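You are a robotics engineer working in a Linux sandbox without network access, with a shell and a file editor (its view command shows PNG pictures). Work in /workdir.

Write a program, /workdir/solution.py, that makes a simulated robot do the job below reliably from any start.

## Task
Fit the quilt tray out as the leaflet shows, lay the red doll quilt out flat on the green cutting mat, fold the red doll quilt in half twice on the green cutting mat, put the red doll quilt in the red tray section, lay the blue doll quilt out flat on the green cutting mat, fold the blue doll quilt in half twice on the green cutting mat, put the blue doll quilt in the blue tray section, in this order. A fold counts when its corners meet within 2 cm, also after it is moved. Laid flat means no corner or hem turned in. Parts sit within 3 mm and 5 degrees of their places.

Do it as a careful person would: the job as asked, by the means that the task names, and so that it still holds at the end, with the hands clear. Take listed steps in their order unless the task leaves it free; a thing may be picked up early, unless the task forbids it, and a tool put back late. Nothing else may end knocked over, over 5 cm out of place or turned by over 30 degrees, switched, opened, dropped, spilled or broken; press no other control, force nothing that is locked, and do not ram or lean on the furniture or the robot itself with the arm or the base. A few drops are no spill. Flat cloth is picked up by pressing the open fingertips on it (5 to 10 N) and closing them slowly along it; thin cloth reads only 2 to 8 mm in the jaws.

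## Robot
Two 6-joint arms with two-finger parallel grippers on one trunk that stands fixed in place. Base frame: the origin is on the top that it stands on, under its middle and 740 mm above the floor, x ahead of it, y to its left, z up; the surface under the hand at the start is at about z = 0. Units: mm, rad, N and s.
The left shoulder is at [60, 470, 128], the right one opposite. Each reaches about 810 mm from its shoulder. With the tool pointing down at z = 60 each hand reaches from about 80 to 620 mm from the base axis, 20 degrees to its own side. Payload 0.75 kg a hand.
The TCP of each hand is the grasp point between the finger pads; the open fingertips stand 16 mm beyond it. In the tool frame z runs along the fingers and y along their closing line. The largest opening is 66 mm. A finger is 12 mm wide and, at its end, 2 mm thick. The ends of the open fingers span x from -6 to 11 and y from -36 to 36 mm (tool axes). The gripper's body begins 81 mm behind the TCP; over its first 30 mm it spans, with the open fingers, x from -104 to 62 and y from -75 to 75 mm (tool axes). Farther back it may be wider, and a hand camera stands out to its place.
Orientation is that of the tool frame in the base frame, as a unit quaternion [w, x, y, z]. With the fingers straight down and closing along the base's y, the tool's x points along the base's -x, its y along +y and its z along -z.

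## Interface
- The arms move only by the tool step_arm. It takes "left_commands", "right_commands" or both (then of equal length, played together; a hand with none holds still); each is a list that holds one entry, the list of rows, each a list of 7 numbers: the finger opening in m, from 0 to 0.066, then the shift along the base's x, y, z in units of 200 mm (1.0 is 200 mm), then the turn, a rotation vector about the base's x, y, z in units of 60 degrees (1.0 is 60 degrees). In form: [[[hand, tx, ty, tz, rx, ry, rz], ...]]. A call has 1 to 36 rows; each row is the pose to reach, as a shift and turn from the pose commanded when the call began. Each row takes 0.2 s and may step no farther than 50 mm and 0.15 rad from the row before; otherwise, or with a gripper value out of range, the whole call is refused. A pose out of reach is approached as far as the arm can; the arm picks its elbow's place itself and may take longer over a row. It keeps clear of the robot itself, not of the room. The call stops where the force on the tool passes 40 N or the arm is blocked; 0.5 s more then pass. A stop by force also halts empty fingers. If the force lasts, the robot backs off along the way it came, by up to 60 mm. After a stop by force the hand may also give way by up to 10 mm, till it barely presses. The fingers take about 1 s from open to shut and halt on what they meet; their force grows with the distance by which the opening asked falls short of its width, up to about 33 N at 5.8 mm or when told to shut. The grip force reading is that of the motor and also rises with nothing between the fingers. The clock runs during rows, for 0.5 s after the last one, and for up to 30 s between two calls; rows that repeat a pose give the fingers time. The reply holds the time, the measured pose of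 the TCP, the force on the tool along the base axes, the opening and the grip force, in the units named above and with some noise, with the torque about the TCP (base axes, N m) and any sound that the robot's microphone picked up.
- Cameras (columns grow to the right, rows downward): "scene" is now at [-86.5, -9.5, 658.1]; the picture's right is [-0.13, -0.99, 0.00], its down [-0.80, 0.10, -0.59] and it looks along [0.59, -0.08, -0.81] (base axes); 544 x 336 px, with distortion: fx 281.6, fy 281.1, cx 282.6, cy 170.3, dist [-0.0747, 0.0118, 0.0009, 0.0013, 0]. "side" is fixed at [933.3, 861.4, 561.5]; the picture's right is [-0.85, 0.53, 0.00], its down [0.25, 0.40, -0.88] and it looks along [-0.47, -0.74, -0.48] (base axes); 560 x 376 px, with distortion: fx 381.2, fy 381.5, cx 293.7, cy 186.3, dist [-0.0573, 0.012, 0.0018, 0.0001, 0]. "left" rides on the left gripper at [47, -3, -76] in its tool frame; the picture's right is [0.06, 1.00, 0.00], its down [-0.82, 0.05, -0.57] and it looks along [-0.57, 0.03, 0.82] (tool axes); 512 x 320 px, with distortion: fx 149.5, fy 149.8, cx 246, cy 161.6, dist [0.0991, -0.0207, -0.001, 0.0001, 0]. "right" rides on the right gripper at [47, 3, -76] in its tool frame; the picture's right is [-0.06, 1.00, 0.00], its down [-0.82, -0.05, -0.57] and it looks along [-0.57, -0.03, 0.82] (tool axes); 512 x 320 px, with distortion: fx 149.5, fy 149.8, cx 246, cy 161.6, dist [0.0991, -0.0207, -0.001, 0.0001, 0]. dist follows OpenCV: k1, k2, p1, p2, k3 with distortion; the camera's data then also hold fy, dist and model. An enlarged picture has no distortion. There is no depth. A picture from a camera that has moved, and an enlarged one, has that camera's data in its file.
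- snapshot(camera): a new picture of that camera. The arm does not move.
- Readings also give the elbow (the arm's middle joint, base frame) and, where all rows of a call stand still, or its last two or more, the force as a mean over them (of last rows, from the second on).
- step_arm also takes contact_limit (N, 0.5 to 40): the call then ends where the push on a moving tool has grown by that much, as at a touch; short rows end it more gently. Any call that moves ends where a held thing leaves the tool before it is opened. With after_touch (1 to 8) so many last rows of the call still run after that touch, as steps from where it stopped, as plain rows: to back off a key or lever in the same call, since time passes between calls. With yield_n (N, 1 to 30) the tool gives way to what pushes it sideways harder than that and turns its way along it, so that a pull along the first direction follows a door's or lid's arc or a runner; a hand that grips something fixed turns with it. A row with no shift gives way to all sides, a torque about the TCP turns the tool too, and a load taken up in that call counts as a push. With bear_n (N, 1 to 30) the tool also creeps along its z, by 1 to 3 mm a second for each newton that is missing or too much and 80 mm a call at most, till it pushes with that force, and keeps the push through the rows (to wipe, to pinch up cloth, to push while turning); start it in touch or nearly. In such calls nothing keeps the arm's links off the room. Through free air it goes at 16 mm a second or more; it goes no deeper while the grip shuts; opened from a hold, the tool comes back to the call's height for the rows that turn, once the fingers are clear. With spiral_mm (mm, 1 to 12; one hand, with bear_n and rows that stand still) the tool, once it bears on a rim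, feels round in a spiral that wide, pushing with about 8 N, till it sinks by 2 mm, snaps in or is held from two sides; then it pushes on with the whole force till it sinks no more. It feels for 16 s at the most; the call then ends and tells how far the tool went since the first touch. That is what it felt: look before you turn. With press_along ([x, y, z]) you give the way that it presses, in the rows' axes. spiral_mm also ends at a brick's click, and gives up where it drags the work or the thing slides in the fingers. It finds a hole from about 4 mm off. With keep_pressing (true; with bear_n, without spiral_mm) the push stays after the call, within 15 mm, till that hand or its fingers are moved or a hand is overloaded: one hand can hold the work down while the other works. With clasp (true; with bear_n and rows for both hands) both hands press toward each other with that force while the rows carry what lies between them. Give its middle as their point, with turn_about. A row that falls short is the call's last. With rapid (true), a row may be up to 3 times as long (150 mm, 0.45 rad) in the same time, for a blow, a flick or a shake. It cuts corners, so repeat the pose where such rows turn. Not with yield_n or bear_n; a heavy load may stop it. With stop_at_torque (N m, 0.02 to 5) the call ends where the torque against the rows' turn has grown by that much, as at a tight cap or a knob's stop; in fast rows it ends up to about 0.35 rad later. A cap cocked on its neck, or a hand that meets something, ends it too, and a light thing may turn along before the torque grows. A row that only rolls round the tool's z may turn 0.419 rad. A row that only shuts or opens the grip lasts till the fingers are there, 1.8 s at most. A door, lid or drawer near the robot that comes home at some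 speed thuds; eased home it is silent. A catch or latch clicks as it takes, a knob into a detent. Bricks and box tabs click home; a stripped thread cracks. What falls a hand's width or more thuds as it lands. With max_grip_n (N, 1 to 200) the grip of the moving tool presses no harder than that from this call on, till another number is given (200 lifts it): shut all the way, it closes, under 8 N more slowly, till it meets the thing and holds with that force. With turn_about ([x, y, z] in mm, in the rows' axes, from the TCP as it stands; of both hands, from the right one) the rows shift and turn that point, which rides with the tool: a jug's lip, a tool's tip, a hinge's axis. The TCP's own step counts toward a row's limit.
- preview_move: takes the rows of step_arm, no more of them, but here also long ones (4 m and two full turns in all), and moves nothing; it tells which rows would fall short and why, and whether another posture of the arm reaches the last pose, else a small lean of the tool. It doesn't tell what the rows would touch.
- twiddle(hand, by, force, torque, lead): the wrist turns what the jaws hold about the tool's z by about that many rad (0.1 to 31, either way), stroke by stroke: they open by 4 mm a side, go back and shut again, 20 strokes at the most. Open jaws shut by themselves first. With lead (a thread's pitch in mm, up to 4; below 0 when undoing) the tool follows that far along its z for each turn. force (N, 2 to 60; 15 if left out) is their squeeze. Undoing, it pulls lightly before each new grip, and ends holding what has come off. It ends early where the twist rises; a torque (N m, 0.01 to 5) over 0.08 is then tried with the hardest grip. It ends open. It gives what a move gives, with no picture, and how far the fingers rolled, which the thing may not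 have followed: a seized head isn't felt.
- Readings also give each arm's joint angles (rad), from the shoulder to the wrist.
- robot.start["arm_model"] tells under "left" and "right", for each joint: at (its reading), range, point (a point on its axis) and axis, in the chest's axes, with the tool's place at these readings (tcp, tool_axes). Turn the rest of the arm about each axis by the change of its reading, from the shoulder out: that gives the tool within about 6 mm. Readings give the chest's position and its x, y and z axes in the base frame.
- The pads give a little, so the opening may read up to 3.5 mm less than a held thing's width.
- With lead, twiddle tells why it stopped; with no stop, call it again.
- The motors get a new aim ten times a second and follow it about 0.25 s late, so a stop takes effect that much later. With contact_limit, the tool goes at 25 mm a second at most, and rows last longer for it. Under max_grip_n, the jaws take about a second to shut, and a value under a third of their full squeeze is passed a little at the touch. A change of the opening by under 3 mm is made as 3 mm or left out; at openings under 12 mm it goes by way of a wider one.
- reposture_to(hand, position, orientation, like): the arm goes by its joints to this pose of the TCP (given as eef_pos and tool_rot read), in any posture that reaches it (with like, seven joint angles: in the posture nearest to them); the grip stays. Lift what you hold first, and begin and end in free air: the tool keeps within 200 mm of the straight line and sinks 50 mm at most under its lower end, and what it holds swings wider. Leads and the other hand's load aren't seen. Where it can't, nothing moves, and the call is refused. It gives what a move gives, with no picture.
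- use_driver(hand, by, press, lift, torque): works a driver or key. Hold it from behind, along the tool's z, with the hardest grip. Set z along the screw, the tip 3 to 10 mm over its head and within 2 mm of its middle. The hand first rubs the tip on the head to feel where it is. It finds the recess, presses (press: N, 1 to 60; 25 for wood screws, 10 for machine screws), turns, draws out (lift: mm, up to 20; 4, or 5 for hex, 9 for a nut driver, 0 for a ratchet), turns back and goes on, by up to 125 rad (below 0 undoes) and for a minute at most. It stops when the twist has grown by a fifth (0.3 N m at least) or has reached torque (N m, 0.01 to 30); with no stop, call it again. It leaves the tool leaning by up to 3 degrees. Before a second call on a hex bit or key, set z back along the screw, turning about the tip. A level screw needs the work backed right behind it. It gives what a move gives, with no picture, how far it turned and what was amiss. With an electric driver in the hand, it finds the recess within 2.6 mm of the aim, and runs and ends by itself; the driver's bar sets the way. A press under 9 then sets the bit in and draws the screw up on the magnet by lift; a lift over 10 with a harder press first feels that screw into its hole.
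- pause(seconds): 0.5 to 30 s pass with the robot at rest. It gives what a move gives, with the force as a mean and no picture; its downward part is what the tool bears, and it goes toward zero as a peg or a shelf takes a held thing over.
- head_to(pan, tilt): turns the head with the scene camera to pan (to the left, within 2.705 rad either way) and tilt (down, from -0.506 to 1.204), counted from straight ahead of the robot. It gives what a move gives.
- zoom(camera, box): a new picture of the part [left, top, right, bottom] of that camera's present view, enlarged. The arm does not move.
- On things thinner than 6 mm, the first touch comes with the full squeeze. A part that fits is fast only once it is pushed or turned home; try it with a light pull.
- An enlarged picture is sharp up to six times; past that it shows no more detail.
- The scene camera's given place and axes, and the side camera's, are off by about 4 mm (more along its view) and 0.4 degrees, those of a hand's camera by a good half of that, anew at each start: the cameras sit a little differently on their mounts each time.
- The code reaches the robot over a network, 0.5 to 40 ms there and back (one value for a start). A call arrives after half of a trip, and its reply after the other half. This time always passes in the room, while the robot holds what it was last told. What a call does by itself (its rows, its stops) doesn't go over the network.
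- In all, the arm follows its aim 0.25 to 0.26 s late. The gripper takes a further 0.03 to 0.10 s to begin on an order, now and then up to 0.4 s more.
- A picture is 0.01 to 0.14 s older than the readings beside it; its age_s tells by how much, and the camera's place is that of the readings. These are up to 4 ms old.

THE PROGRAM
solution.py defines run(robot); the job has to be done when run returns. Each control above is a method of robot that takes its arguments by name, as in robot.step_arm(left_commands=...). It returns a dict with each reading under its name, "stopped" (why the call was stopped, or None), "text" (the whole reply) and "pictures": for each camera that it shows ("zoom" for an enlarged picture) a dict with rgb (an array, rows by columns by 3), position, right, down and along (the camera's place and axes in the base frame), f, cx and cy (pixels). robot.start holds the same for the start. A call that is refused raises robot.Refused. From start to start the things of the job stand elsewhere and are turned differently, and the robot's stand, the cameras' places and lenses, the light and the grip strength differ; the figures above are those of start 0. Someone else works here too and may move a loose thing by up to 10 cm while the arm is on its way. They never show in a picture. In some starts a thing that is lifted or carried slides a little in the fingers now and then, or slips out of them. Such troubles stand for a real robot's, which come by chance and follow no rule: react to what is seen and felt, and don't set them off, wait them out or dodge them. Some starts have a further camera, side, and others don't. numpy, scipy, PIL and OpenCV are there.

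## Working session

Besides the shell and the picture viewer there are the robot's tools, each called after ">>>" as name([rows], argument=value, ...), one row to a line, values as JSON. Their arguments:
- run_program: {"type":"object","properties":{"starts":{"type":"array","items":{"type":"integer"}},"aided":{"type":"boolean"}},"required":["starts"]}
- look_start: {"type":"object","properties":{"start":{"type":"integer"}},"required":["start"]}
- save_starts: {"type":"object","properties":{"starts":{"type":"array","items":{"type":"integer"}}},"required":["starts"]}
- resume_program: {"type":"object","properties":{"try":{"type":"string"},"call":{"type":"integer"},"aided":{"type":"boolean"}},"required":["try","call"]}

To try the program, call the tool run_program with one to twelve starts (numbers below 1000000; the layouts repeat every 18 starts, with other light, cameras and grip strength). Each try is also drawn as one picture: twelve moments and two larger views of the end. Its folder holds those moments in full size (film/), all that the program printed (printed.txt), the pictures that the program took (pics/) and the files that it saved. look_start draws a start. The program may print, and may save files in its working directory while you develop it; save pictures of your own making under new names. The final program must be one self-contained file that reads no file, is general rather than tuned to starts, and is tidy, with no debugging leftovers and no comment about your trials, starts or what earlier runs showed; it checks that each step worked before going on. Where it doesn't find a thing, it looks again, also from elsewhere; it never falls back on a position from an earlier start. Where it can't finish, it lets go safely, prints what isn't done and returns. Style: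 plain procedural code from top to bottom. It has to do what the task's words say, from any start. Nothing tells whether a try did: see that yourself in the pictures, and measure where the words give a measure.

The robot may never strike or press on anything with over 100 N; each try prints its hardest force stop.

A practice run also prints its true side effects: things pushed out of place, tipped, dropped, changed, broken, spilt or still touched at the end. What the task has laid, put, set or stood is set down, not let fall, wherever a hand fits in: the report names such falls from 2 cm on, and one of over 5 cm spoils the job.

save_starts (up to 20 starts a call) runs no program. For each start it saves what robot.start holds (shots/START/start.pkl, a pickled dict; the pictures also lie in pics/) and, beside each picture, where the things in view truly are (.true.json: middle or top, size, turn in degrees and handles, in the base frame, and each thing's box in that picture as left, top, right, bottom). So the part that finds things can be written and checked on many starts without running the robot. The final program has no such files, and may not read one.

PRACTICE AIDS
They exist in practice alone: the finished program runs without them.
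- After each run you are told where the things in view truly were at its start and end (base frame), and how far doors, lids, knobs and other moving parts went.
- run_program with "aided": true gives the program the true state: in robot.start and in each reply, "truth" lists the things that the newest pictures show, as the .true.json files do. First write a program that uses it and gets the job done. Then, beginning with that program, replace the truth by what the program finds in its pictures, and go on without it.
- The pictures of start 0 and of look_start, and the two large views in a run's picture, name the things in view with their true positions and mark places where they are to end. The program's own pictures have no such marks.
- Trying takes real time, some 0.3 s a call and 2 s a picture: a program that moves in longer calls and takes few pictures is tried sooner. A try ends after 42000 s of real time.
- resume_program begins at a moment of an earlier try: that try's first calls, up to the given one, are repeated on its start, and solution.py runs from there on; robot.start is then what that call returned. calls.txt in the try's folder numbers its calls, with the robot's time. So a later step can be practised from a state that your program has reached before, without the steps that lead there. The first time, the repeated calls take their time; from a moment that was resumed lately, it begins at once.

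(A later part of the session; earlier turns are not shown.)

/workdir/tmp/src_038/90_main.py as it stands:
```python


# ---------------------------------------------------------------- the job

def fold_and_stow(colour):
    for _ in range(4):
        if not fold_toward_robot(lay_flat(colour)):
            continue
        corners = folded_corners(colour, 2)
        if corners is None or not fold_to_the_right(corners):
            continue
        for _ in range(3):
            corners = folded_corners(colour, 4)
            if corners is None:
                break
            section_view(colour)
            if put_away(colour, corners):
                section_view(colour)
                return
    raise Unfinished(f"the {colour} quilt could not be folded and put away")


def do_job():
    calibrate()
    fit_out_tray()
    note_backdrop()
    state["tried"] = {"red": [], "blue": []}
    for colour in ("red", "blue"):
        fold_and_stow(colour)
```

```bash
cd /workdir; cat src/00_head.py src/10_arm.py src/20_camera.py
```

```text
"""Fits out the quilt tray, then flattens, folds and stows the two doll quilts.

Lengths are in mm and angles in rad. A hand's pose is the six numbers
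(x, y, z of the fingertips, yaw, lean toward x, lean toward y). At yaw 0 the
fingers close along y and the hand's camera looks ahead, along x.
"""
import re

import cv2
import numpy as np
from scipy import ndimage
from scipy.spatial.transform import Rotation

HANDS = ("left", "right")
SIDE = {"left": 1.0, "right": -1.0}
SHOULDER = {hand: np.array([60.0, 470.0 * SIDE[hand], 128.0]) for hand in HANDS}
PARK = {hand: np.array([250.0, 490.0 * SIDE[hand], 200.0, 0, 0, 0]) for hand in HANDS}
UPPER_ARM, FOREARM, WRIST_TO_TIP, TCP_TO_TIP = 306.0, 300.0, 216.0, 16.0
WRIST_REACH, FULL_REACH = 572.0, 590.0
JOINT_PLAY = np.array([3.0, 10.0, 10.0, 3.0, 4.0, 3.0]) / 1000
RUN_UP = np.array([18.0, 45.0, 40.0, 28.0, 28.0, 28.0]) / 1000
FINGERS_DOWN = np.diag([-1.0, 1.0, -1.0])
UP, DOWN = np.array([0.0, 0.0, 1.0]), [0, 0, -1]
WIDE_OPEN, THINNEST, FINGER_MIDDLE = 66.0, 0.8, 4.0

MAT_HALF, MAT_GRID = 190.0, 60.0
FLOOR, HOLDER_TOP, NOTCH, GROOVE = 6.0, 8.0, 44.0, 12.0
# Tones against the mat's, and their spread.
COLOURS = {"cedar": ((0.5, 0.78, -0.12), (0.13, 0.3, 0.3)), "lavender": ((0.83, 0, -0.08), (0.2, 0.2, 0.4)),
           "pale": ((0.2, 0.3, 0.25), (0.18, 0.3, 0.25)), "red": ((1.0, 0.95, -0.52), (0.2, 0.25, 0.5)),
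           "blue": ((0.53, -0.39, -0.3), (0.15, 0.2, 0.5))}

state = {}


class Unfinished(Exception):
    """A step could not be completed."""


# ---------------------------------------------------------------- geometry

def unit(vector):
    return vector / max(np.linalg.norm(vector), 1e-9)


def heading(angle):
    return np.array([np.cos(angle), np.sin(angle)])


def bearing(vector):
    return np.arctan2(vector[1], vector[0])


def wrap(angle, period=2 * np.pi):
    return (angle + period / 2) % period - period / 2


def spin(rotation_vector):
    return Rotation.from_rotvec(rotation_vector).as_matrix()


def spin_between(before, after):
    return Rotation.from_matrix(after @ before.T).as_rotvec()


def turned(points, angle):
    """Plane points turned about the origin."""
    return np.asarray(points) @ spin(angle * UP)[:2, :2].T


def at_height(points, z):
    points = np.asarray(points, float)[..., :2]
    return np.concatenate([points, np.broadcast_to(z, points.shape[:-1])[..., None]], -1)


def raised(pose, by):
    return pose + np.array([0, 0, by, 0, 0, 0])


# ---------------------------------------------------------------- arms

def call(name, **arguments):
    reply = getattr(state["robot"], name)(**arguments)
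    state["readings"].update(reply)
    return reply


def tool_axes(pose):
    return spin([pose[5], -pose[4], 0]) @ spin(pose[3] * UP) @ FINGERS_DOWN


def outward(hand, point):
    """The bearing of a point as seen from the hand's shoulder."""
    return bearing(point[:2] - SHOULDER[hand][:2])


def pose_of(hand, tip, axes):
    lean = unit(axes[:2, 2]) * np.arccos(np.clip(-axes[2, 2], -1, 1))
    upright = spin([-lean[1], lean[0], 0]) @ axes @ FINGERS_DOWN
    middle = outward(hand, tip)
    return np.r_[tip, middle + wrap(bearing(upright[:, 0]) - middle), lean]


def wrist_distance(hand, pose):
    return np.linalg.norm(pose[:3] - WRIST_TO_TIP * tool_axes(pose)[:, 2] - SHOULDER[hand])


def reaching(hand, point, yaw, least_lean=0.0, level=False, reach=WRIST_REACH):
    """The pose at a point that leans outward no more than the reach needs.

    With level, it leans only so that both fingertips stay equally high.
    """
    away = heading(outward(hand, point))
    if level:
        away = heading(yaw) * np.sign(heading(yaw) @ away)
    for lean in np.arange(least_lean, 1.45, 0.02):
        pose = np.r_[point, yaw, away * lean]
        if wrist_distance(hand, pose) < reach:
            break
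    return pose


def jacobian(hand, tip, axes):
    """How the fingertips shift and turn with each of the six joints."""
    shoulder = SHOULDER[hand]
    wrist = tip - WRIST_TO_TIP * axes[:, 2]
    line = unit(wrist - shoulder)
    length = np.clip(np.linalg.norm(wrist - shoulder), 100, 600)
    across = unit(np.cross(UP, line))
    part = (length ** 2 + UPPER_ARM ** 2 - FOREARM ** 2) / (2 * length)
    elbow = shoulder + line * part + np.cross(line, across) * np.sqrt(UPPER_ARM ** 2 - part ** 2)
    fore = unit(wrist - elbow)
    joints = np.array([UP, across, across, fore, unit(np.cross(fore, axes[:, 2])), axes[:, 2]])
    pivots = np.array([shoulder, shoulder, elbow, wrist, wrist, tip])
    return np.vstack([np.cross(joints, tip - pivots).T, joints.T])


def error_terms(hand, tip, axes):
    """The pose error per unit of each joint, tool and base offset."""
    none, eye = np.zeros((3, 3)), np.eye(3)
    lever = np.cross(eye, tip - SHOULDER[hand]).T
    return np.hstack([0.03 * jacobian(hand, tip, axes),
                      np.block([[3 * axes, none], [none, 0.005 * axes]]),
                      np.block([[6 * eye, 0.012 * lever], [none, 0.012 * eye]])])


def pose_error(hand, tip, axes):
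    return error_terms(hand, tip, axes) @ state["offsets"][hand] + np.r_[axes @ state["fingers"][hand], 0, 0, 0]


def read_tool(hand):
    """The fingertips' place and the tool's axes as the motors read them."""
    w, x, y, z = state["readings"][hand + "_tool_rot"]
    axes = Rotation.from_quat([x, y, z, w]).as_matrix()
    return np.array(state["readings"][hand + "_eef_pos"]) + TCP_TO_TIP * axes[:, 2], axes


def true_tool(hand):
    tip, axes = read_tool(hand)
    error = pose_error(hand, tip, axes)
    return tip + error[:3], spin(error[3:]) @ axes


def where(hand):
    return pose_of(hand, *true_tool(hand))


def as_read(hand, pose):
    """What the motors will read when the hand truly is at a pose."""
    tip, axes = pose[:3], tool_axes(pose)
    for _ in range(2):
        error = pose_error(hand, tip, axes)
        tip, axes = pose[:3] - error[:3], spin(-error[3:]) @ tool_axes(pose)
    return tip, axes


def gap(hand):
    return state["readings"][hand + "_finger_gap"]


def joint_turns(joints, shift):
    weight = np.array([1, 1, 1, 200, 200, 200.0])
    return np.linalg.lstsq(joints * weight[:, None], shift * weight, rcond=1e-2)[0]


def rows_along(hand, poses, run_up=None):
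    """The step_arm rows through poses, the first of which is the present one.

    A joint that changes direction is sent farther by its play. With run_up
    (a distance per pose), all joints come to the last pose the way they sink.
    """
    slack, sent, before = state["slack"][hand], [], None
    for index, pose in enumerate(poses):
        tip, axes = as_read(hand, pose)
        joints, back = jacobian(hand, tip, axes), 0.0
        if before and run_up:
            slack = np.where(joint_turns(joints, np.r_[-UP, 0, 0, 0]) < -3e-4, -1.0, 1.0)
            back = run_up[index] * RUN_UP
        elif before:
            turns = joint_turns(joints, np.r_[tip - before[0], spin_between(before[1], axes)])
            slack = np.clip(slack + np.clip(turns / 4e-4, -1, 1), -1, 1)
        before = tip, axes
        extra = joints @ ((JOINT_PLAY - back) * slack)
        axes = spin(extra[3:]) @ axes
        sent.append((tip + extra[:3] - TCP_TO_TIP * axes[:, 2], axes))
    state["slack"][hand] = slack
    return [np.r_[state["opening"][hand] / 1000, (tcp - sent[0][0]) / 200,
                  spin_between(sent[0][1], axes) / (np.pi / 3)].tolist() for tcp, axes in sent[1:]]


def within_reach(hand, pose):
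    """A pose, leaned farther outward if the arm is too short for it."""
    for _ in range(80):
        if wrist_distance(hand, pose) < FULL_REACH or np.hypot(*pose[4:]) > 1.55:
            break
        pose = pose + np.r_[0, 0, 0, 0, 0.02 * heading(outward(hand, pose))]
    return pose


def move(ways, step=34.0, rest=0, **options):
    """Moves hands together, each through its pose or poses; tells why it was stopped, if it was."""
    ways = {hand: np.vstack([where(hand), [within_reach(hand, pose) for pose in np.atleast_2d(way)]])
            for hand, way in ways.items()}
    legs = np.array([np.diff(way, axis=0) for way in ways.values()])
    length = np.linalg.norm(legs[..., :3], axis=2) / step
    turn = (abs(legs[..., 3]) + np.linalg.norm(legs[..., 4:], axis=2)) / 0.11
    marks = np.r_[0, np.cumsum(np.maximum(length, turn).max(0) + 1e-6)]
    times = np.linspace(0, marks[-1], max(2, int(np.ceil(marks[-1]))) + 1)
    times = np.r_[times, [marks[-1]] * rest]
    poses = {hand: np.array([np.interp(times, marks, column) for column in way.T]).T
             for hand, way in ways.items()}
    for first in range(0, len(times) - 1, 36):
        commands = {hand + "_commands": [rows_along(hand, poses[hand][first:first + 37])] for hand in ways}
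        stopped = call("step_arm", **commands, **options)["stopped"]
        if stopped and "left the tool" in stopped and all(gap(hand) > THINNEST for hand in ways):
            row = first + int(re.search(r"\d+", stopped).group())
            ahead = {hand: way[min(np.searchsorted(marks, times[row]), len(way) - 1):] for hand, way in ways.items()}
            return move(ahead, step, rest, **options)
        if stopped:
            return stopped
    return None


def miss(hand, goal):
    """How far a hand is from a pose; height and turns count for less."""
    return np.linalg.norm((where(hand) - goal) * [1, 1, 0.3, 40, 40, 40])


def settle(goals, within=0.6, tries=3):
    """Brings hands in free air exactly to poses: they back off upward and creep in."""
    run_up = [0, 0.2, 0.6, 1, 1, 0.7, 0.45, 0.28, 0.16, 0.08, 0.03, 0]
    far = {hand: goal for hand, goal in goals.items() if miss(hand, goal) > 8}
    if far:
        move(far)
    for _ in range(tries):
        commands = {}
        for hand, goal in goals.items():
            poses = [*np.linspace(where(hand), goal, 4), *[goal] * 8]
            commands[hand + "_commands"] = [rows_along(hand, poses, run_up)]
        call("step_arm", **commands)
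        goals = {hand: goal for hand, goal in goals.items() if miss(hand, goal) > within}
        if not goals:
            return


def hold_still(hands, rows=1, **options):
    commands = {hand + "_commands": [[[state["opening"][hand] / 1000] + [0.0] * 6] * rows] for hand in hands}
    return call("step_arm", **commands, **options)["stopped"]


def grip(hands, opening, **options):
    for hand in hands:
        state["opening"][hand] = opening
    return hold_still(hands, **options)


def park(hands=HANDS):
    """Takes hands up and out to the sides, clear of the work and of the scene camera's view."""
    ways = {}
    for hand in hands:
        now = where(hand)
        if np.linalg.norm(now[:3] - PARK[hand][:3]) > 40:
            ways[hand] = [reaching(hand, at_height(now, max(now[2], 130)), now[3], np.hypot(*now[4:])), PARK[hand]]
    if ways:
        move(ways)


# ---------------------------------------------------------------- cameras

def project(camera, points):
    """The pixels at which points are seen."""
    offset = np.asarray(points, float) - camera["position"]
    depth = np.maximum(offset @ camera["along"], 1.0)
    x, y = offset @ camera["right"] / depth, offset @ camera["down"] / depth
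    if "dist" in camera:
        k1, k2, p1, p2 = camera["dist"][:4]
        r = x * x + y * y
        scale = 1 + k1 * np.minimum(r, 3.5) + k2 * np.minimum(r, 3.5) ** 2
        x, y = (x * scale + 2 * p1 * x * y + p2 * (r + 2 * x * x),
                y * scale + 2 * p2 * x * y + p1 * (r + 2 * y * y))
    return np.stack([camera["f"] * x + camera["cx"], camera.get("fy", camera["f"]) * y + camera["cy"]], -1)


def rays(camera, pixels):
    lens = np.array([[camera["f"], 0, camera["cx"]], [0, camera.get("fy", camera["f"]), camera["cy"]], [0, 0, 1]])
    plain = cv2.undistortPointsIter(np.asarray(pixels, float).reshape(-1, 1, 2), lens,
                                    np.array(camera.get("dist", np.zeros(5))), None, None, (3, 30, 1e-6))[:, 0]
    return plain[:, :1] * camera["right"] + plain[:, 1:] * camera["down"] + camera["along"]


def on_plane(origin, directions, z=0.0):
    """Where rays from a point meet a level plane."""
    return (origin + directions * (z - origin[2]) / np.minimum(directions[:, 2:], -1e-3))[:, :2]


def shifted(camera, twist, pivot):
    """A camera shifted and turned about a pivot."""
    rotation = spin(twist[3:])
    axes = {key: rotation @ camera[key] for key in ("right", "down", "along")}
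    return {**camera, **axes, "position": pivot + twist[:3] + rotation @ (camera["position"] - pivot)}


def corrected(name, camera):
    """A camera's data with what is known of its error taken out."""
    camera = {**camera, "mat colour": state["mat colour"].get(name)}
    if name == "scene":
        return shifted(camera, state["scene error"], camera["position"])
    tip, axes = read_tool(name)
    return shifted(camera, error_terms(name, tip, axes) @ state["offsets"][name], tip)


def present_view(name):
    """The corrected data of a camera as it stands now."""
    camera, tip, axes = state["mounts"][name]
    if name != "scene":
        tip_now, axes_now = read_tool(name)
        camera = shifted(camera, np.r_[tip_now - tip, spin_between(axes, axes_now)], tip)
    return corrected(name, camera)


def snapshot(name):
    camera = call("snapshot", camera=name)["pictures"][name]
    state["mounts"][name] = (camera, *(read_tool(name) if name in HANDS else (None, None)))
    return corrected(name, camera)


def zoom(name, points):
    """An enlarged picture that takes in the points."""
    view = present_view(name)
    size = np.array(view["rgb"].shape[1::-1])
    pixels = project(view, points)
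    low = np.clip(pixels.min(0), 0, size - 40)
    high = np.clip(pixels.max(0), low + 40, size)
    reply = call("zoom", camera=name, box=[int(value) for value in (*low, *high)])
    return corrected(name, reply["pictures"]["zoom"])


def from_above(camera, low, high, z=0.0, scale=1.0):
    """A level patch of the room as a map: rows run along x, columns along y."""
    grid = np.stack(np.meshgrid(np.arange(low[0], high[0], scale), np.arange(low[1], high[1], scale),
                                indexing="ij"), -1)
    pixels = project(camera, at_height(grid, z)).astype(np.float32)
    return cv2.remap(np.ascontiguousarray(camera["rgb"]), pixels[..., 0], pixels[..., 1], cv2.INTER_LINEAR)


def hue_mask(rgb, hues, least_saturation, least_value=50, blur=1.0):
    """The pixels whose hue (in degrees) lies in a range."""
    hsv = cv2.cvtColor(cv2.GaussianBlur(np.ascontiguousarray(rgb), (0, 0), blur), cv2.COLOR_RGB2HSV_FULL)
    inside = (hsv[..., 0] * (360 / 256) - hues[0]) % 360 <= hues[1] - hues[0]
    return inside & (hsv[..., 1] >= least_saturation) & (hsv[..., 2] >= least_value)


def largest(mask):
    labels, count = ndimage.label(mask)
    if not count:
        return mask
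    return labels == 1 + np.argmax(np.bincount(labels.ravel())[1:])


# ---------------------------------------------------------------- calibration on the mat's grid

def green(rgb):
    return hue_mask(rgb, (78, 182), 26, blur=1.5)


def tones(rgb):
    """How magenta, how warm and how bright pixels are, on a log scale."""
    return np.log(rgb + 10.0) @ np.array([[1, 1, 0], [-2, 0, 1], [1, -1, 0]])


def note_mat_colour(name, camera):
    state["mat colour"][name] = np.median(tones(camera["rgb"][largest(green(camera["rgb"]))]), 0)


def grid_marks(camera):
    """Pixels on the mat's bright lines, and the lines' normals there."""
    inside = ndimage.binary_erosion(largest(ndimage.binary_closing(green(camera["rgb"]), iterations=2)), iterations=4)
    light = np.log(camera["rgb"][..., :2].mean(2) + 10.0)
    du, dv, duu, dvv, duv = (ndimage.gaussian_filter(light, 1.3, order=order)
                             for order in ((0, 1), (1, 0), (0, 2), (2, 0), (1, 1)))
    bend = (duu + dvv) / 2 - np.hypot((duu - dvv) / 2, duv)
    angle = 0.5 * np.arctan2(-2 * duv, dvv - duu)
    normal = np.stack([np.cos(angle), np.sin(angle)], -1)
    to_crest = -(du * normal[..., 0] + dv * normal[..., 1]) / np.minimum(bend, -1e-9)
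    crest = inside & (abs(to_crest) < 0.55) & (bend < 0)
    if crest.sum() < 500:
        return np.zeros((0, 2)), np.zeros((0, 2))
    crest &= bend < np.percentile(bend[crest], 18)
    return np.argwhere(crest)[:, ::-1] + to_crest[crest, None] * normal[crest], normal[crest]


def on_mat(points):
    """Plane points in the mat's own axes."""
    return turned(points - state["mat"][:2], -state["mat"][2])


def fit_grid(camera, pivot):
    """The camera's error by the mat's grid, and its covariance; None where the grid doesn't fit."""
    pixels, normals = grid_marks(camera)
    if len(pixels) < 150:
        return None
    directions = rays(camera, pixels)

    def landing(directions, twist):
        origin = pivot + twist[:3] + spin(twist[3:]) @ (camera["position"] - pivot)
        return on_mat(on_plane(origin, directions @ spin(twist[3:]).T))

    still, index = np.zeros(6), np.arange(len(pixels))
    spots = landing(directions, still)
    tangent = landing(rays(camera, pixels + normals[:, ::-1] * [-1, 1]), still) - spots
    axis = (abs(tangent[:, 0]) > abs(tangent[:, 1])).astype(int)
    per_pixel = abs(landing(rays(camera, pixels + normals), still) - spots)[index, axis].clip(0.3)
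    prior = np.diag(np.array([8, 8, 8, 0.06, 0.06, 0.06]) ** -2.0)
    best = (0.25, None)
    for tilt in ((0, 0), (0.05, 0), (-0.05, 0), (0, 0.05), (0, -0.05)):
        twist = np.r_[0, 0, 0, tilt, 0]
        for width in (12, 8, 8, 5, 5, 3, 3, 2, 1, 1, 0.6, 0.6):
            across = landing(directions, twist)[index, axis]
            off = (across - np.clip(np.round(across / MAT_GRID), -3, 3) * MAT_GRID) / per_pixel
            slope = np.stack([(landing(directions, twist + nudge)[index, axis] - across) / per_pixel / 1e-4
                              for nudge in np.eye(6) * 1e-4], 1)
            weight = 0.1 / (width * (1 + (off / width) ** 2)) ** 2
            covariance = np.linalg.inv(slope.T @ (slope * weight[:, None]) + prior)
            twist = twist - covariance @ (slope.T @ (weight * off) + prior @ twist)
            twist[:2] = turned(wrap(turned(twist[:2], -state["mat"][2]), MAT_GRID), state["mat"][2])
        share = np.mean(abs(off) < 0.8) - 5 * np.mean(abs(landing(directions, twist)).max(1) > MAT_HALF + 5)
        if share > best[0] + 0.02:
            best = (share, (twist, covariance))
    return best[1]


def square_around(middle, half, z=0.0):
    return at_height(middle[:2] + half * np.array([[-1, -1], [-1, 1], [1, 1], [1, -1]]), z)


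def find_mat():
    """Finds the mat with the scene camera and corrects that camera by the grid."""
    state["scene error"] = np.zeros(6)
    camera = snapshot("scene")
    seen = largest(ndimage.binary_opening(green(camera["rgb"]), iterations=2))
    if seen.sum() < 2000:
        return False
    points = on_plane(camera["position"], rays(camera, np.argwhere(seen)[:, ::-1]))
    middle, size, angle = cv2.minAreaRect(points.astype(np.float32))
    if not 1.5 * MAT_HALF < min(size) <= max(size) < 2.3 * MAT_HALF:
        return False
    state["mat"] = np.r_[middle, wrap(np.radians(angle), np.pi / 2)]
    camera = zoom("scene", square_around(state["mat"], MAT_HALF + 20))
    pixels, _ = grid_marks(camera)
    if len(pixels) < 150:
        return False
    marks = on_plane(camera["position"], rays(camera, pixels)) - middle
    yaws = state["mat"][2] + np.linspace(-0.08, 0.08, 41)
    phases = np.array([np.exp(2j * np.pi * turned(marks, -yaw) / MAT_GRID).mean(0) for yaw in yaws])
    best = np.argmax(abs(phases).sum(1))
    state["mat"] = np.r_[middle + turned(np.angle(phases[best]) * MAT_GRID / (2 * np.pi), yaws[best]), yaws[best]]
    fit = fit_grid(camera, camera["position"])
    if fit:
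        state["scene error"] = fit[0]
        note_mat_colour("scene", camera)
    return fit is not None


def learn_offsets(hand):
    """Improves the hand's error model by one picture of the grid; tells whether that worked."""
    tip, axes = read_tool(hand)
    camera = snapshot(hand)
    fit = fit_grid(camera, true_tool(hand)[0])
    if fit is None:
        return False
    terms, doubt = error_terms(hand, tip, axes), state["doubt"][hand]
    spread = terms @ doubt @ terms.T + fit[1] + np.diag(np.array([0.4] * 3 + [0.002] * 3) ** 2)
    if fit[0] @ np.linalg.solve(spread, fit[0]) > 80:
        return False
    gain = doubt @ terms.T @ np.linalg.inv(spread)
    state["offsets"][hand] = state["offsets"][hand] + gain @ fit[0]
    state["doubt"][hand] = doubt - gain @ terms @ doubt
    note_mat_colour(hand, camera)
    return True


def finger_offset(pictures, camera, tip, axes):
    """How far the open fingertips lie from where their camera's data put them, in the tool's axes."""
    light = np.sort([picture.max(2) for picture in pictures], 0)[-2]
    light = cv2.GaussianBlur(cv2.resize(light, None, fx=4, fy=4, interpolation=cv2.INTER_CUBIC), (0, 0), 2)
    sights = []
    for side in (-1, 1):
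        near = project(camera, tip + axes @ [2, side * WIDE_OPEN / 2, 0]).astype(int) * 4
        u, v = np.meshgrid(np.arange(-70, 71) + near[0], np.arange(-70, 71) + near[1])
        dark = largest(light[v, u] < np.mean(np.percentile(light[v, u], (8, 55))))
        pixels = np.c_[u[dark], v[dark]]
        ends = [pixels[pixels @ way > (pixels @ way).max() - 1.5].mean(0)
                for way in ((-0.55 * side, -0.83), (-side, 0.08))]
        sight = rays(camera, (np.mean(ends, 0) - 1.5) / 4)[0] @ axes
        sights.append(sight / sight[2])
    depth = WIDE_OPEN / (sights[1][1] - sights[0][1])
    offset = (camera["position"] - tip) @ axes + depth * np.mean(sights, 0) - [FINGER_MIDDLE, 0, 0]
    return offset if np.linalg.norm(offset) < 14 else np.zeros(3)


def calibrate():
    """Ties the scene camera and both hands to the mat."""
    park()
    pan, tilt = state["readings"]["head pan, tilt"]
    for turn in ((0, 0), (0.3, 0), (-0.3, 0), (0, -0.2), (0, 0.2)):
        if any(turn):
            call("head_to", pan=pan + turn[0], tilt=min(tilt + turn[1], 1.2))
        if find_mat():
            break
    else:
        raise Unfinished("the cutting mat was not found")
    stations = ((-60, 120, 150, -0.5, 0), (-150, 130, 120, 0.4, 0), (-120, 40, 110, -0.3, 0.35),
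                (20, 110, 110, -1.5, 0), (40, 90, 120, -0.8, 0.3), (-130, 100, 150, -1.3, 0))
    for hand in HANDS:
        good, pictures = 0, []
        for x, y, z, yaw, lean in stations:
            point = at_height(state["mat"][:2] + [x, y * SIDE[hand]], z)
            move({hand: reaching(hand, point, yaw * SIDE[hand], lean)}, rest=1)
            good += learn_offsets(hand)
            pictures.append(state["mounts"][hand][0]["rgb"])
        state["fingers"][hand] = finger_offset(pictures, *state["mounts"][hand])
        park([hand])
        if good < 2:
            raise Unfinished(f"the {hand} hand's camera could not see the mat's grid")


def begin(robot):
    start = robot.start
    state.clear()
    state.update(robot=robot, readings=dict(start),
                 opening={hand: WIDE_OPEN for hand in HANDS}, slack={hand: np.zeros(6) for hand in HANDS},
                 offsets={hand: np.zeros(18) for hand in HANDS}, doubt={hand: np.eye(18) for hand in HANDS})
    state["mat colour"], state["fingers"] = {}, {hand: np.zeros(3) for hand in HANDS}
    state["mounts"] = {hand: (start["pictures"][hand], *read_tool(hand)) for hand in HANDS}
```

```bash
cd /workdir; cat src/70_fold.py src/90_main.py
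```

```text
# ---------------------------------------------------------------- folding

# A page's way over: share of the way, height as a share of it, how far it has turned, and the hands' lean.
PAGE = ((0.03, 0.09, 0.35, 0.6), (0.12, 0.22, 0.8, 0.95), (0.3, 0.35, 1.35, 1.1), (0.5, 0.39, 1.85, 1.0),
        (0.7, 0.33, 2.3, 0.8), (0.88, 0.19, 2.75, 0.62), (0.97, 0.08, 3.03, 0.54), (1, 0, np.pi, 0.5))
# beyond: how far the top half is laid past the near edge as seen; skew: how far to the right.
FOLDS = {1: {"bite": 28.0, "rise": 0.0, "press": 7.0, "low": 14.0, "beyond": 5.0, "skew": 5.0, "lean": 0.0},
         2: {"bite": 31.0, "rise": 11.0, "press": 4.0, "low": 24.0, "beyond": 0.0, "skew": 0.0, "lean": 0.1}}
FROM_CORNER = 22.0


def axes_of(corners):
    """The ways from a quilt's near edge to its far one, and from its right edge to its left one."""
    near_right, far_right, far_left, near_left = corners
    away = unit(far_right + far_left - near_right - near_left)
    return away, turned(away, np.pi / 2)


def fold(corners, layers):
    """Takes a quilt by its sides at the far corners and turns that half over like a page; tells whether it held."""
    how, (away, leftward) = FOLDS[layers], axes_of(corners)
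    inward = {hand: -SIDE[hand] * leftward for hand in HANDS}
    far, near = dict(zip(HANDS, corners[[2, 1]])), dict(zip(HANDS, corners[[3, 0]]))
    starts = {hand: far[hand] + how["bite"] * inward[hand] - FROM_CORNER * away for hand in HANDS}
    grasps = {hand: (np.r_[starts[hand], 0, bearing(away), 0, 0], inward[hand]) for hand in HANDS}
    if len(pinch(grasps, how["bite"] + 12, how["rise"], how["press"])) == 2:
        ways = {}
        for hand in HANDS:
            drift = state["landed"][hand][:2]
            start = starts[hand] + drift
            end = (near[hand] + how["bite"] * inward[hand] + (drift @ leftward - how["skew"]) * leftward
                   + (FROM_CORNER - drift @ away - how["beyond"]) * away)
            ways[hand] = [np.r_[start + share * (end - start),
                                4 + share * (how["low"] - 4) + height * np.linalg.norm(end - start),
                                bearing(away) - SIDE[hand] * turn, (lean + how["lean"] * share) * inward[hand]]
                          for share, height, turn, lean in PAGE]
        if not move({hand: [*way[:-1], raised(way[-1], 9)] for hand, way in ways.items()}, step=20):
            move({hand: way[-1] for hand, way in ways.items()}, step=4, rest=1)
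    kept = len(holding(HANDS)) == 2
    let_go(HANDS, 26.0)
    return kept


def slide(points, yaw, height, middle, goal, turn=0.0):
    """Presses hands on a quilt at points and slides it over the mat: its middle to a goal, turning on the way."""
    def poses(share, heights):
        return {hand: reaching(hand, at_height(middle + share * (goal - middle) + turned(point - middle, share * turn),
                                               heights[hand]), yaw + share * turn, reach=578)
                for hand, point in points.items()}

    state["opening"].update({hand: 40.0 for hand in points})
    if press_on(poses(0, {hand: height for hand in points}), 4.0):
        stations = [poses(share, {hand: where(hand)[2] for hand in points}) for share in np.linspace(0, 1, 9)[1:]]
        move({hand: [poses[hand] for poses in stations] for hand in points}, step=12, rest=1, bear_n=4.0, press_along=DOWN)
        move({hand: raised(where(hand), 50) for hand in points}, step=15)


def turn_strip(corners):
    """Turns the once folded quilt so that its left end comes to lie straight ahead."""
    away, leftward = axes_of(corners)
    points = {"left": corners[3] - 55 * leftward + 42 * away, "right": corners[0] + 55 * leftward + 65 * away}
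    goal = np.array([state["mat"][0] - MAT_HALF + 14 + side_lengths(corners).max() / 2, 0.0])
    slide(points, bearing(leftward), 8.0, corners.mean(0), goal, -bearing(leftward))


def folded_corners(colour, layers):
    """The corners of a neatly folded quilt's outline, or None."""
    outline = quilt_outline(colour, 8 + 4 * layers)
    if outline is None:
        return None
    corners = four_corners(outline)
    short, long = np.sort(side_lengths(corners).reshape(2, 2).mean(0))
    least, most = (SHORT_SIDE - 12, LONG_SIDE + 24) if layers == 2 else (125, 178)
    return corners if 118 < short < 168 and least < long < most and roughness(outline, corners) < 18 else None


# ---------------------------------------------------------------- putting a quilt away

SECTION = {"red": -102.0, "blue": 102.0}
MOUTH_AT = np.array([315.0, 15.0])
SHOVEL_DEPTH, SHOVEL_LEAN, CLAMP_LEAN = 36.0, 1.0, 0.85
# The way in over the tray's left wall: distance from the tray's middle line, height and lean.
WAY_IN = ((133, 240, 0.5), (120, 178, 0.5), (88, 150, 0.55), (54, 118, 0.6), (23, 82, 0.6), (-4, 50, 0.58),
          (-28, 30, 0.55), (-42, 22, 0.52))


def shovelling(tip, inward, opening, lean):
    """The pose whose lower fingertip is at a point, with the hand leaning along its closing line."""
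    return np.r_[tip + opening / 2 * np.r_[inward * np.cos(lean), np.sin(lean)], bearing(inward) - np.pi / 2, inward * lean]


def clamp_mouth(corners):
    """Holds the folded quilt down with the left hand, pushes a right finger under its near edge and shuts on it."""
    away, leftward = axes_of(corners)
    edge = corners[[0, 3]].mean(0)
    state["opening"].update(left=30.0, right=WIDE_OPEN)
    if not press_on({"left": np.r_[edge + 92 * away, 24, bearing(-leftward), -0.45 * leftward]}, 4.0):
        return False
    start = shovelling(at_height(edge - 14 * away, -4), away, WIDE_OPEN, SHOVEL_LEAN)
    press_on({"right": start}, 2.0, check=False)
    tip = at_height(edge + SHOVEL_DEPTH * away, where("right")[2] - start[2] - 4)
    move({"right": shovelling(tip, away, WIDE_OPEN, SHOVEL_LEAN)}, step=4, rest=1)
    openings = np.r_[np.linspace(WIDE_OPEN, 0, 12), 0]
    shut_along({"right": [shovelling(tip + (WIDE_OPEN - opening) / 11 * UP, away, opening,
                                     np.interp(opening, (0, WIDE_OPEN), (CLAMP_LEAN, SHOVEL_LEAN)))
                          for opening in openings]}, openings)
    move({"left": raised(where("left"), 60)}, step=15)
    park(["left"])
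    return bool(holding(["right"]))


def section_view(colour):
    park()
    return zoom("scene", square_around(placed(state["tray"], [SECTION[colour], 0, 0]), 150, 25.0))


def put_away(colour, corners):
    """Lifts a folded quilt by its open edge and draws it into its section."""
    away, _ = axes_of(corners)
    if clamp_mouth(corners):
        now = where("right")
        move({"right": [np.r_[now[:2] + ahead * away, z, now[3], lean * away]
                        for ahead, z, lean in ((5, 40, 0.8), (25, 100, 0.55), (50, 160, 0.4), (50, 240, 0.4))]}, step=20)
    for _ in range(4):
        if not holding(["right"]):
            let_go(["right"], WIDE_OPEN)
            return False
        find_tray()
        tray = state["tray"]
        way = [np.r_[placed(tray, [SECTION[colour], across, z]), yaw_of(tray), lean * tray[:2, 1]]
               for across, z, lean in WAY_IN]
        if miss("right", way[0]) < 12:
            break
        move({"right": way[0]}, step=20, rest=3)
    move({"right": way[1:]}, step=14, rest=1)
    let_go(["right"], 30.0)
    return True


# ---------------------------------------------------------------- the job

def fold_twice(colour):
    """Lays a quilt out flat and folds it twice; tells whether both folds came out neat."""
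    if not fold(lay_flat(colour), 1):
        return False
    for _ in range(3):
        corners = folded_corners(colour, 2)
        if corners is None:
            return False
        if side_lengths(corners).argmax() % 2 == 0:
            return fold(corners, 2)
        turn_strip(corners)
    return False


def stow(colour):
    """Puts the folded quilt in its section; tells whether it got there."""
    for _ in range(5):
        corners = folded_corners(colour, 4)
        if corners is None:
            return False
        mouth, (away, _) = corners[[0, 3]].mean(0), axes_of(corners)
        if np.linalg.norm(mouth - MOUTH_AT) > 35:
            slide({"left": corners.mean(0)}, bearing(away), 22.0, mouth, MOUTH_AT + [8, 0])
            continue
        section_view(colour)
        if put_away(colour, corners):
            section_view(colour)
            return True
    return False


def do_job():
    calibrate()
    fit_out_tray()
    note_backdrop()
    state["tried"] = {"red": [], "blue": []}
    for colour in ("red", "blue"):
        if not any(fold_twice(colour) and stow(colour) for _ in range(4)):
            raise Unfinished(f"the {colour} quilt could not be folded and put away")
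```

```bash
cd /workdir; cat src/50_see_cloth.py src/60_flatten.py
```

```text
# ---------------------------------------------------------------- seeing the quilts

CELL = 1.5
SHORT_SIDE, LONG_SIDE, LAYER = 275.0, 298.0, 7.0


def table_limits():
    return state["mat"][:2] + [-290, -340], state["mat"][:2] + [420, 580]


def table_cells():
    low, high = table_limits()
    return np.stack(np.meshgrid(np.arange(low[0], high[0], CELL), np.arange(low[1], high[1], CELL), indexing="ij"), -1)


def filled(points):
    """The table's cells inside the hull of plane points."""
    mask = np.zeros(table_cells().shape[:2], np.uint8)
    corners = np.round((points - table_limits()[0]) / CELL).astype(np.int32)[:, ::-1]
    return cv2.fillConvexPoly(mask, cv2.convexHull(np.ascontiguousarray(corners)), 1) > 0


def fabrics(camera):
    """The table's tones, where they may be fabric of any kind, and where surely red or blue fabric."""
    smooth = cv2.GaussianBlur(from_above(camera, *table_limits(), 0.0, CELL).astype(np.float32), (0, 0), 0.8)
    tone = tones(smooth) - camera["mat colour"]
    magenta, warm, bright = np.moveaxis(tone, -1, 0)
    red = (magenta > 0.65) & (warm > 0.55)
    blue = (magenta > 0.3) & (warm < -0.05) & (bright > -1.3)
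    cream = (magenta > 0.15) & (warm - 0.6 * bright < 0.3) & (bright > -0.5)
    covered = (magenta > 0.27) & (bright > -0.9) & (abs(on_mat(table_cells())).max(-1) < MAT_HALF - 5)
    return tone, red | blue | cream | covered, {"red": red, "blue": blue}


def quilt_mask(camera, colour):
    """The table's cells behind a quilt; whatever looks as it did in the backdrop is left out."""
    tone, fabric, dyed = fabrics(camera)
    if "fixtures" in state:
        fabric &= ~(state["fixtures"] & (abs(tone - state["backdrop"]).max(-1) < 0.2))
    tray = extent(TRAY, state["tray"], 4)
    fabric &= ~filled(on_plane(camera["position"], tray - camera["position"]))
    fabric = ndimage.binary_opening(ndimage.binary_closing(fabric, iterations=2), iterations=3) & fabric
    dyed = {name: ndimage.binary_opening(mask & fabric, iterations=2) for name, mask in dyed.items()}
    away = {name: ndimage.distance_transform_edt(~mask) * CELL if mask.any() else np.inf for name, mask in dyed.items()}
    own = fabric & (away[colour] <= np.minimum(np.minimum(away["red"], away["blue"]), 70))
    labels, count = ndimage.label(ndimage.binary_fill_holes(ndimage.binary_closing(own, iterations=3)))
    votes = np.bincount(labels[dyed[colour]], minlength=count + 1)
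    votes[0] = votes[labels[-8]] = 0
    return (labels == np.argmax(votes)) & (votes.max() * CELL ** 2 > 1500)


def table_view():
    return zoom("scene", at_height(np.array(np.meshgrid(*np.transpose(table_limits()))).T.reshape(-1, 2), 0.0))


def note_backdrop():
    """Records what on the table looks like fabric, but is no quilt."""
    camera = table_view()
    state["backdrop"], fabric, _ = fabrics(camera)
    quilts = ndimage.binary_dilation(quilt_mask(camera, "red") | quilt_mask(camera, "blue"), iterations=3)
    state["fixtures"] = ndimage.binary_dilation(fabric & ~quilts, iterations=3) & ~quilts


def outline_of(camera, mask, thickness):
    """The outline of a slab that hides those cells: anticlockwise, in steps of 2 mm."""
    shrink = 1 - thickness / camera["position"][2]
    foot = (camera["position"][:2] - table_limits()[0]) / CELL * (1 - shrink)
    top = cv2.warpAffine(mask.astype(np.float32), np.c_[np.eye(2) * shrink, foot[::-1]], mask.shape[::-1]) > 0.5
    contours, _ = cv2.findContours((mask & top).astype(np.uint8), cv2.RETR_EXTERNAL, cv2.CHAIN_APPROX_NONE)
    points = max(contours, key=len)[:, 0, ::-1] * CELL + table_limits()[0]
    points = ndimage.gaussian_filter1d(points, 1.0, axis=0, mode="wrap")
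    points = points if cv2.contourArea(points.astype(np.float32), oriented=True) > 0 else points[::-1]
    way = np.r_[0, np.cumsum(np.linalg.norm(np.diff(points, axis=0), axis=1))]
    return np.stack([np.interp(np.arange(0, way[-1], 2.0), way, column) for column in points.T], 1)


def quilt_outline(colour, thickness=LAYER):
    """Looks for a quilt on the mat, then all over the table; gives its outline, or None."""
    park()
    view = square_around(state["mat"] + [-10, 25, 0], MAT_HALF + 45)
    camera = zoom("scene", view)
    mask = quilt_mask(camera, colour)
    if not mask.any() or (ndimage.binary_dilation(mask, iterations=3) & ~filled(view[:, :2])).any():
        camera = table_view()
        mask = quilt_mask(camera, colour)
    state["last seen"] = colour, mask, fabrics(camera)[2][colour]
    return outline_of(camera, mask, thickness) if mask.any() else None


def quilt_has_moved():
    """Whether the quilt that was last looked at shows somewhere else now; the hands may hide some of it."""
    colour, mask, dyed = state["last seen"]
    camera = zoom("scene", square_around(table_cells()[mask].mean(0), 230))
    known = ndimage.binary_dilation(mask | dyed | state["fixtures"], iterations=5)
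    new = ndimage.binary_opening(quilt_mask(camera, colour) & fabrics(camera)[2][colour] & ~known, iterations=2)
    return new.sum() * CELL ** 2 > 400


def line_through(points):
    """A point on the straight line that fits points, and its direction, which is theirs."""
    fit = cv2.fitLine(points.astype(np.float32), cv2.DIST_HUBER, 1.0, 0.01, 0.01)[:, 0].astype(float)
    return fit[2:], fit[:2] * np.sign(fit[:2] @ (points[-1] - points[0]))


def crossing(first, second):
    return first[0] + first[1] * np.linalg.lstsq(np.c_[first[1], -second[1]], second[0] - first[0], rcond=None)[0][0]


def four_corners(outline):
    """The corners of the four-sided figure that fits an outline, anticlockwise from the near right one."""
    middle, _, angle = cv2.minAreaRect(outline.astype(np.float32))
    own = turned(outline - middle, -wrap(np.radians(angle), np.pi / 2))
    ends = [np.argmax(own @ way) for way in ((-1, -1), (1, -1), (1, 1), (-1, 1))]
    sides = [np.roll(outline, -start, 0)[:max((end - start) % len(outline), 12)] for start, end in loop(ends)]
    lines = [line_through(side[len(side) // 12:-(len(side) // 12)]) for side in sides]
    return np.array([crossing(lines[index - 1], lines[index]) for index in range(4)])


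def side_lengths(corners):
    return np.linalg.norm(np.roll(corners, -1, 0) - corners, axis=1)


def roughness(outline, corners):
    """How far an outline and a figure's sides part at the most."""
    sides = np.vstack([np.linspace(start, end, 150) for start, end in loop(list(corners))])
    apart = np.linalg.norm(outline[:, None] - sides, axis=2)
    return max(apart.min(0).max(), apart.min(1).max())

# ---------------------------------------------------------------- holding cloth

BITE, INSET = 26.0, 20.0
GRIPPER_BODY = np.array([(x, y, z) for x in (-104, 62) for y in (-75, 75) for z in (-97, -140)], float)


def biting(pose, inward, opening, rise):
    """The pose whose inner fingertip is at a pose's place, and higher than the outer one by a rise."""
    lean = np.arcsin(rise / max(opening, 11 + 1.3 * rise))
    return pose + np.r_[-inward * opening / 2 * np.cos(lean), opening / 2 * np.sin(lean), 0, inward * lean]


def press_on(poses, force, check=True):
    """Brings hands down on a quilt and presses; with check, only if the quilt is still where it was seen."""
    move({hand: [raised(where(hand), max(0, 100 - where(hand)[2])), raised(pose, 100), raised(pose, 35)]
          for hand, pose in poses.items()})
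    if check and quilt_has_moved():
        return False
    move({hand: raised(pose, 9) for hand, pose in poses.items()}, step=12, rest=1)
    hold_still(poses, rows=7, bear_n=force, press_along=DOWN)
    return True


def shut_along(ways, openings):
    """Shuts the fingers through openings while the hands go through as many poses."""
    commands = {hand + "_commands": [[[width / 1000, *row[1:]] for width, row in zip(openings[1:], rows_along(hand, way))]]
                for hand, way in ways.items()}
    state["opening"].update({hand: 0.0 for hand in ways})
    if call("step_arm", **commands)["stopped"] or max(gap(hand) for hand in ways) > 18:
        hold_still(ways)


def pinch(grasps, opening, rise=0.0, press=5.0):
    """Presses the open fingertips on cloth and closes them; gives the hands that hold some.

    A grasp is the pose of the shut fingers and the way into the cloth. The finger on that
    side stays in its place; with no such way, both fingers move.
    """
    starts = {hand: biting(*grasp, opening, rise) for hand, grasp in grasps.items()}
    state["opening"].update({hand: opening for hand in grasps})
    if not press_on(starts, press):
        return []
    state["landed"] = {hand: where(hand) - starts[hand] for hand in grasps}
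    openings = np.r_[np.linspace(opening, 0, int(opening / 6) + 1), 0]
    shut_along({hand: [biting(*grasp, width, rise) + state["landed"][hand] for width in openings]
                for hand, grasp in grasps.items()}, openings)
    return holding(grasps)


def holding(hands):
    return [hand for hand in hands if gap(hand) > THINNEST]


def let_go(hands, opening=24.0):
    """Opens the fingers a little and draws them out backward."""
    grip(hands, opening, rows=2)
    move({hand: where(hand) - np.r_[60 * tool_axes(where(hand))[:, 2], 0, 0, 0] for hand in hands}, step=15)


def beside(hand, tip, other):
    """A grasp pose that closes about square to the line to the other hand and keeps clear of it; or None."""
    line = bearing(other - tip)
    line = outward(hand, tip) + wrap(line - outward(hand, tip))
    choices = [(lean, twist) for lean in np.arange(0, 0.8, 0.04) for twist in np.arange(-0.75, 0.8, 0.15)]
    for lean, twist in sorted(choices, key=lambda choice: choice[0] + 2 * abs(choice[1])):
        pose = np.r_[tip, 0, line + twist, heading(line + twist) * lean]
        bulk = ((GRIPPER_BODY @ tool_axes(pose).T)[:, :2] @ heading(line)).max()
        if wrist_distance(hand, pose) < WRIST_REACH and bulk < np.linalg.norm(other - tip) / 2 - 12:
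            return pose
    return None


def hem_grasps(left, right, inward):
    """The two hands' grasps at the ends of a hem, or None where they can't get there."""
    along = unit(left - right)
    tips = {"left": left - INSET * along + BITE * inward, "right": right + INSET * along + BITE * inward}
    grasps = {}
    for hand, other in zip(HANDS, HANDS[::-1]):
        pose = beside(hand, tips[hand], tips[other])
        if pose is None:
            return None
        closing = heading(pose[3] + np.pi / 2)
        grasps[hand] = pose, closing * np.sign(closing @ inward)
    return grasps


def facing(left, right, height, tilt=0.0):
    """The poses of hands that hold a hem between two points; tilt leans them away from the robot."""
    line, poses = bearing(left - right), {}
    inward = np.clip((245 - np.linalg.norm(left - right)) / 230, 0, 0.75)
    for hand, tip, yaw in (("left", left, line - np.pi), ("right", right, line)):
        poses[hand] = np.r_[tip, height, yaw, heading(yaw) * inward + tilt * heading(line - np.pi / 2)]
    return poses


def carry(stations, **options):
    return move({hand: [poses[hand] for poses in stations] for hand in HANDS}, **options)


def span():
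    return np.linalg.norm(where("left")[:3] - where("right")[:3])


# ---------------------------------------------------------------- laying a quilt out flat

def stretch():
    """Takes the hands apart until the hem between them is straight."""
    widest = LONG_SIDE - 2 * INSET
    while span() < widest - 6:
        before, along = span(), np.r_[unit(where("left")[:3] - where("right")[:3]), 0, 0, 0]
        stride = min(10, (widest - before) / 2)
        stopped = move({hand: where(hand) + SIDE[hand] * stride * along for hand in HANDS}, step=5)
        if stopped or span() - before < 0.9 * stride:
            move({hand: where(hand) - SIDE[hand] * 6 * along for hand in HANDS}, step=5)
            return


def lay_by_hem(grasps):
    """Hangs a quilt from both hands and draws it out on the mat toward the robot."""
    held = pinch(grasps, BITE + 12)
    move({hand: raised(where(hand), 70) for hand in HANDS}, step=20)
    held = holding(held)
    if len(held) < 2:
        let_go([hand for hand in HANDS if hand not in held], WIDE_OPEN)
        if held:
            park([hand for hand in HANDS if hand not in held])
            draw_out(held[0])
        return
    mat_x, middle = state["mat"][0], state["mat"][1] + 28

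    def station(x, z, tilt=0.4):
        return facing(np.array([x, middle + width / 2]), np.array([x, middle - width / 2]), z, tilt)

    width = min(span(), LONG_SIDE - 2 * INSET)
    carry([station(mat_x + 50, 250, 0.2), station(mat_x + 110, 330)])
    stretch()
    width = min(span(), LONG_SIDE - 2 * INSET)
    far = mat_x + 165
    if width > SHORT_SIDE - 2 * INSET - 14:
        depth = SHORT_SIDE if width > (SHORT_SIDE + LONG_SIDE) / 2 - 2 * INSET else LONG_SIDE
        drop, near = depth - BITE - 2, mat_x - 162 + BITE
        carry([station(far, drop + 25)], rest=3)
        way = [(far, drop + 18), (far - 40, drop - 8), (far - 110, drop - 30)]
    else:
        drop, near = SHORT_SIDE - BITE, mat_x - MAT_HALF
        carry([station(far, 350)], rest=3)
        way = [(far - 55, drop), (far - 130, drop - 30)]
    way += [(far + share * (near - far), z) for share, z in ((0.63, 0.72 * drop), (0.85, 0.4 * drop), (0.96, 30), (1, 12))]
    carry([station(x, z) for x, z in way], step=25, rest=1)
    state["let go at"] = np.array([near, middle])
    let_go(HANDS)


def draw_out(hand):
    """Hangs a quilt from one hand and draws it out slantwise, so that a corner trails."""
    far, near = ((110, -45), (-190, 240)) if hand == "left" else ((110, 70), (-190, -60))
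    far, near = state["mat"][:2] + far, state["mat"][:2] + near
    yaw = where(hand)[3] + outward(hand, far) - outward(hand, where(hand))
    lifted = reaching(hand, at_height(where(hand), 240), where(hand)[3])
    move({hand: [lifted, reaching(hand, at_height(far, 395), yaw, 0.5, reach=FULL_REACH)]}, rest=3)
    way = ((0.1, 350), (0.3, 290), (0.6, 200), (0.85, 100), (0.96, 35), (1, 14))
    move({hand: [reaching(hand, at_height(far + share * (near - far), z), yaw, 0.45, reach=FULL_REACH)
                 for share, z in way]}, step=28, rest=1)
    state["let go at"] = near
    let_go([hand], 40.0)


def outline_tips(outline):
    """The outline's sharp outer corners: their indices, and for every point how square it turns there."""
    before, after = outline - np.roll(outline, 14, 0), np.roll(outline, -14, 0) - outline
    turn = wrap(np.arctan2(*after.T[::-1]) - np.arctan2(*before.T[::-1]))
    tips = np.flatnonzero((turn > 0.7) & (turn == ndimage.maximum_filter1d(turn, 25, mode="wrap")))
    return tips, np.exp(-((turn - 1.5) / 0.5) ** 2)


def hem_end(outline, tips, start, way):
    """Where the outline, followed from a tip, meets the next tip or stops being about straight."""
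    order = (start + way * np.arange(min(len(outline) // 2, 175))) % len(outline)
    points, end = outline[order], start
    for count in range(15, len(order)):
        normal = turned(unit(points[count] - points[2]), np.pi / 2)
        if abs((points[2:count] - points[2]) @ normal).max() < 4 + 0.09 * count:
            end = order[count]
            if end in tips:
                break
    return end


def freshness(colour, point):
    """Low near the places where the quilt was last held or where a grasp has come to nothing."""
    tried = sum(np.exp(-(np.linalg.norm(point - place) / 40) ** 2) for place in state["tried"][colour])
    return np.linalg.norm(point - state.get("let go at", point)) / 300 - 0.6 * tried


def best_hem(colour, outline):
    """The grasps for the likeliest hem that runs from a true corner, roughly across the robot; or None."""
    tips, square = outline_tips(outline)
    best = (-np.inf, None)
    for tip in tips[square[tips] > 0.3]:
        for way in (1, -1):
            end = hem_end(outline, tips, tip, way)
            chord = (outline[end] - outline[tip]) * way
            length = np.linalg.norm(chord)
            if not 150 < length < LONG_SIDE + 20 or abs(chord[1]) < 0.55 * length:
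                continue
            left, right = sorted((outline[tip], outline[end]), key=lambda point: -point[1])
            grasps = hem_grasps(left, right, turned(unit(chord), np.pi / 2))
            score = length / 200 + 0.5 * (square[tip] + square[end]) + 2 * freshness(colour, (left + right) / 2)
            if grasps and score > best[0]:
                best = (score, grasps)
    return best[1]


def lay_by_corner(colour, outline):
    """Picks a quilt up by its likeliest corner and draws it out."""
    tips, square = outline_tips(outline)
    choices = []
    for index in [*tips, *range(0, len(outline), 25)]:
        around = outline[(index + np.array([-14, 14])) % len(outline)]
        point = outline[index] + 28 * turned(unit(around[1] - around[0]), np.pi / 2)
        for hand in HANDS:
            pose = reaching(hand, at_height(point, 0), outward(hand, point))
            score = square[index] + freshness(colour, point) - np.hypot(*pose[4:]) + 0.3 * SIDE[hand] - point[0] / 600
            choices.append((score, hand, pose))
    _, hand, pose = max(choices, key=lambda choice: choice[0])
    state["tried"][colour].append(pose[:2])
    if pinch({hand: (pose, np.zeros(2))}, 48.0, press=6.0):
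        move({hand: raised(where(hand), 70)}, step=20)
    if holding([hand]):
        draw_out(hand)
    else:
        let_go([hand], WIDE_OPEN)


def flat_corners(outline):
    """The corners of a quilt that lies flat, or None."""
    corners = four_corners(outline)
    sides = np.sort(side_lengths(corners).reshape(2, 2).min(0))
    flat = sides[0] > SHORT_SIDE - 7 and sides[1] > LONG_SIDE - 8 and roughness(outline, corners) < 9
    return corners if flat else None


def well_placed(corners):
    """Whether a flat quilt lies all on the mat, about square to it and near enough to be folded."""
    own = on_mat(corners)
    return abs(own).max() < MAT_HALF - 2 and own[:, 0].mean() < 5 and abs(own[1, 0] - own[2, 0]) < 45


def lay_flat(colour):
    """Lays a quilt out flat and square on the mat; gives its corners."""
    for _ in range(14):
        outline = quilt_outline(colour)
        if outline is None:
            raise Unfinished(f"the {colour} quilt was not found")
        corners = flat_corners(outline)
        if corners is not None and well_placed(corners):
            return corners
        grasps = best_hem(colour, outline)
        if grasps:
            lay_by_hem(grasps)
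        else:
            lay_by_corner(colour, outline)
    raise Unfinished(f"the {colour} quilt could not be laid flat")
```

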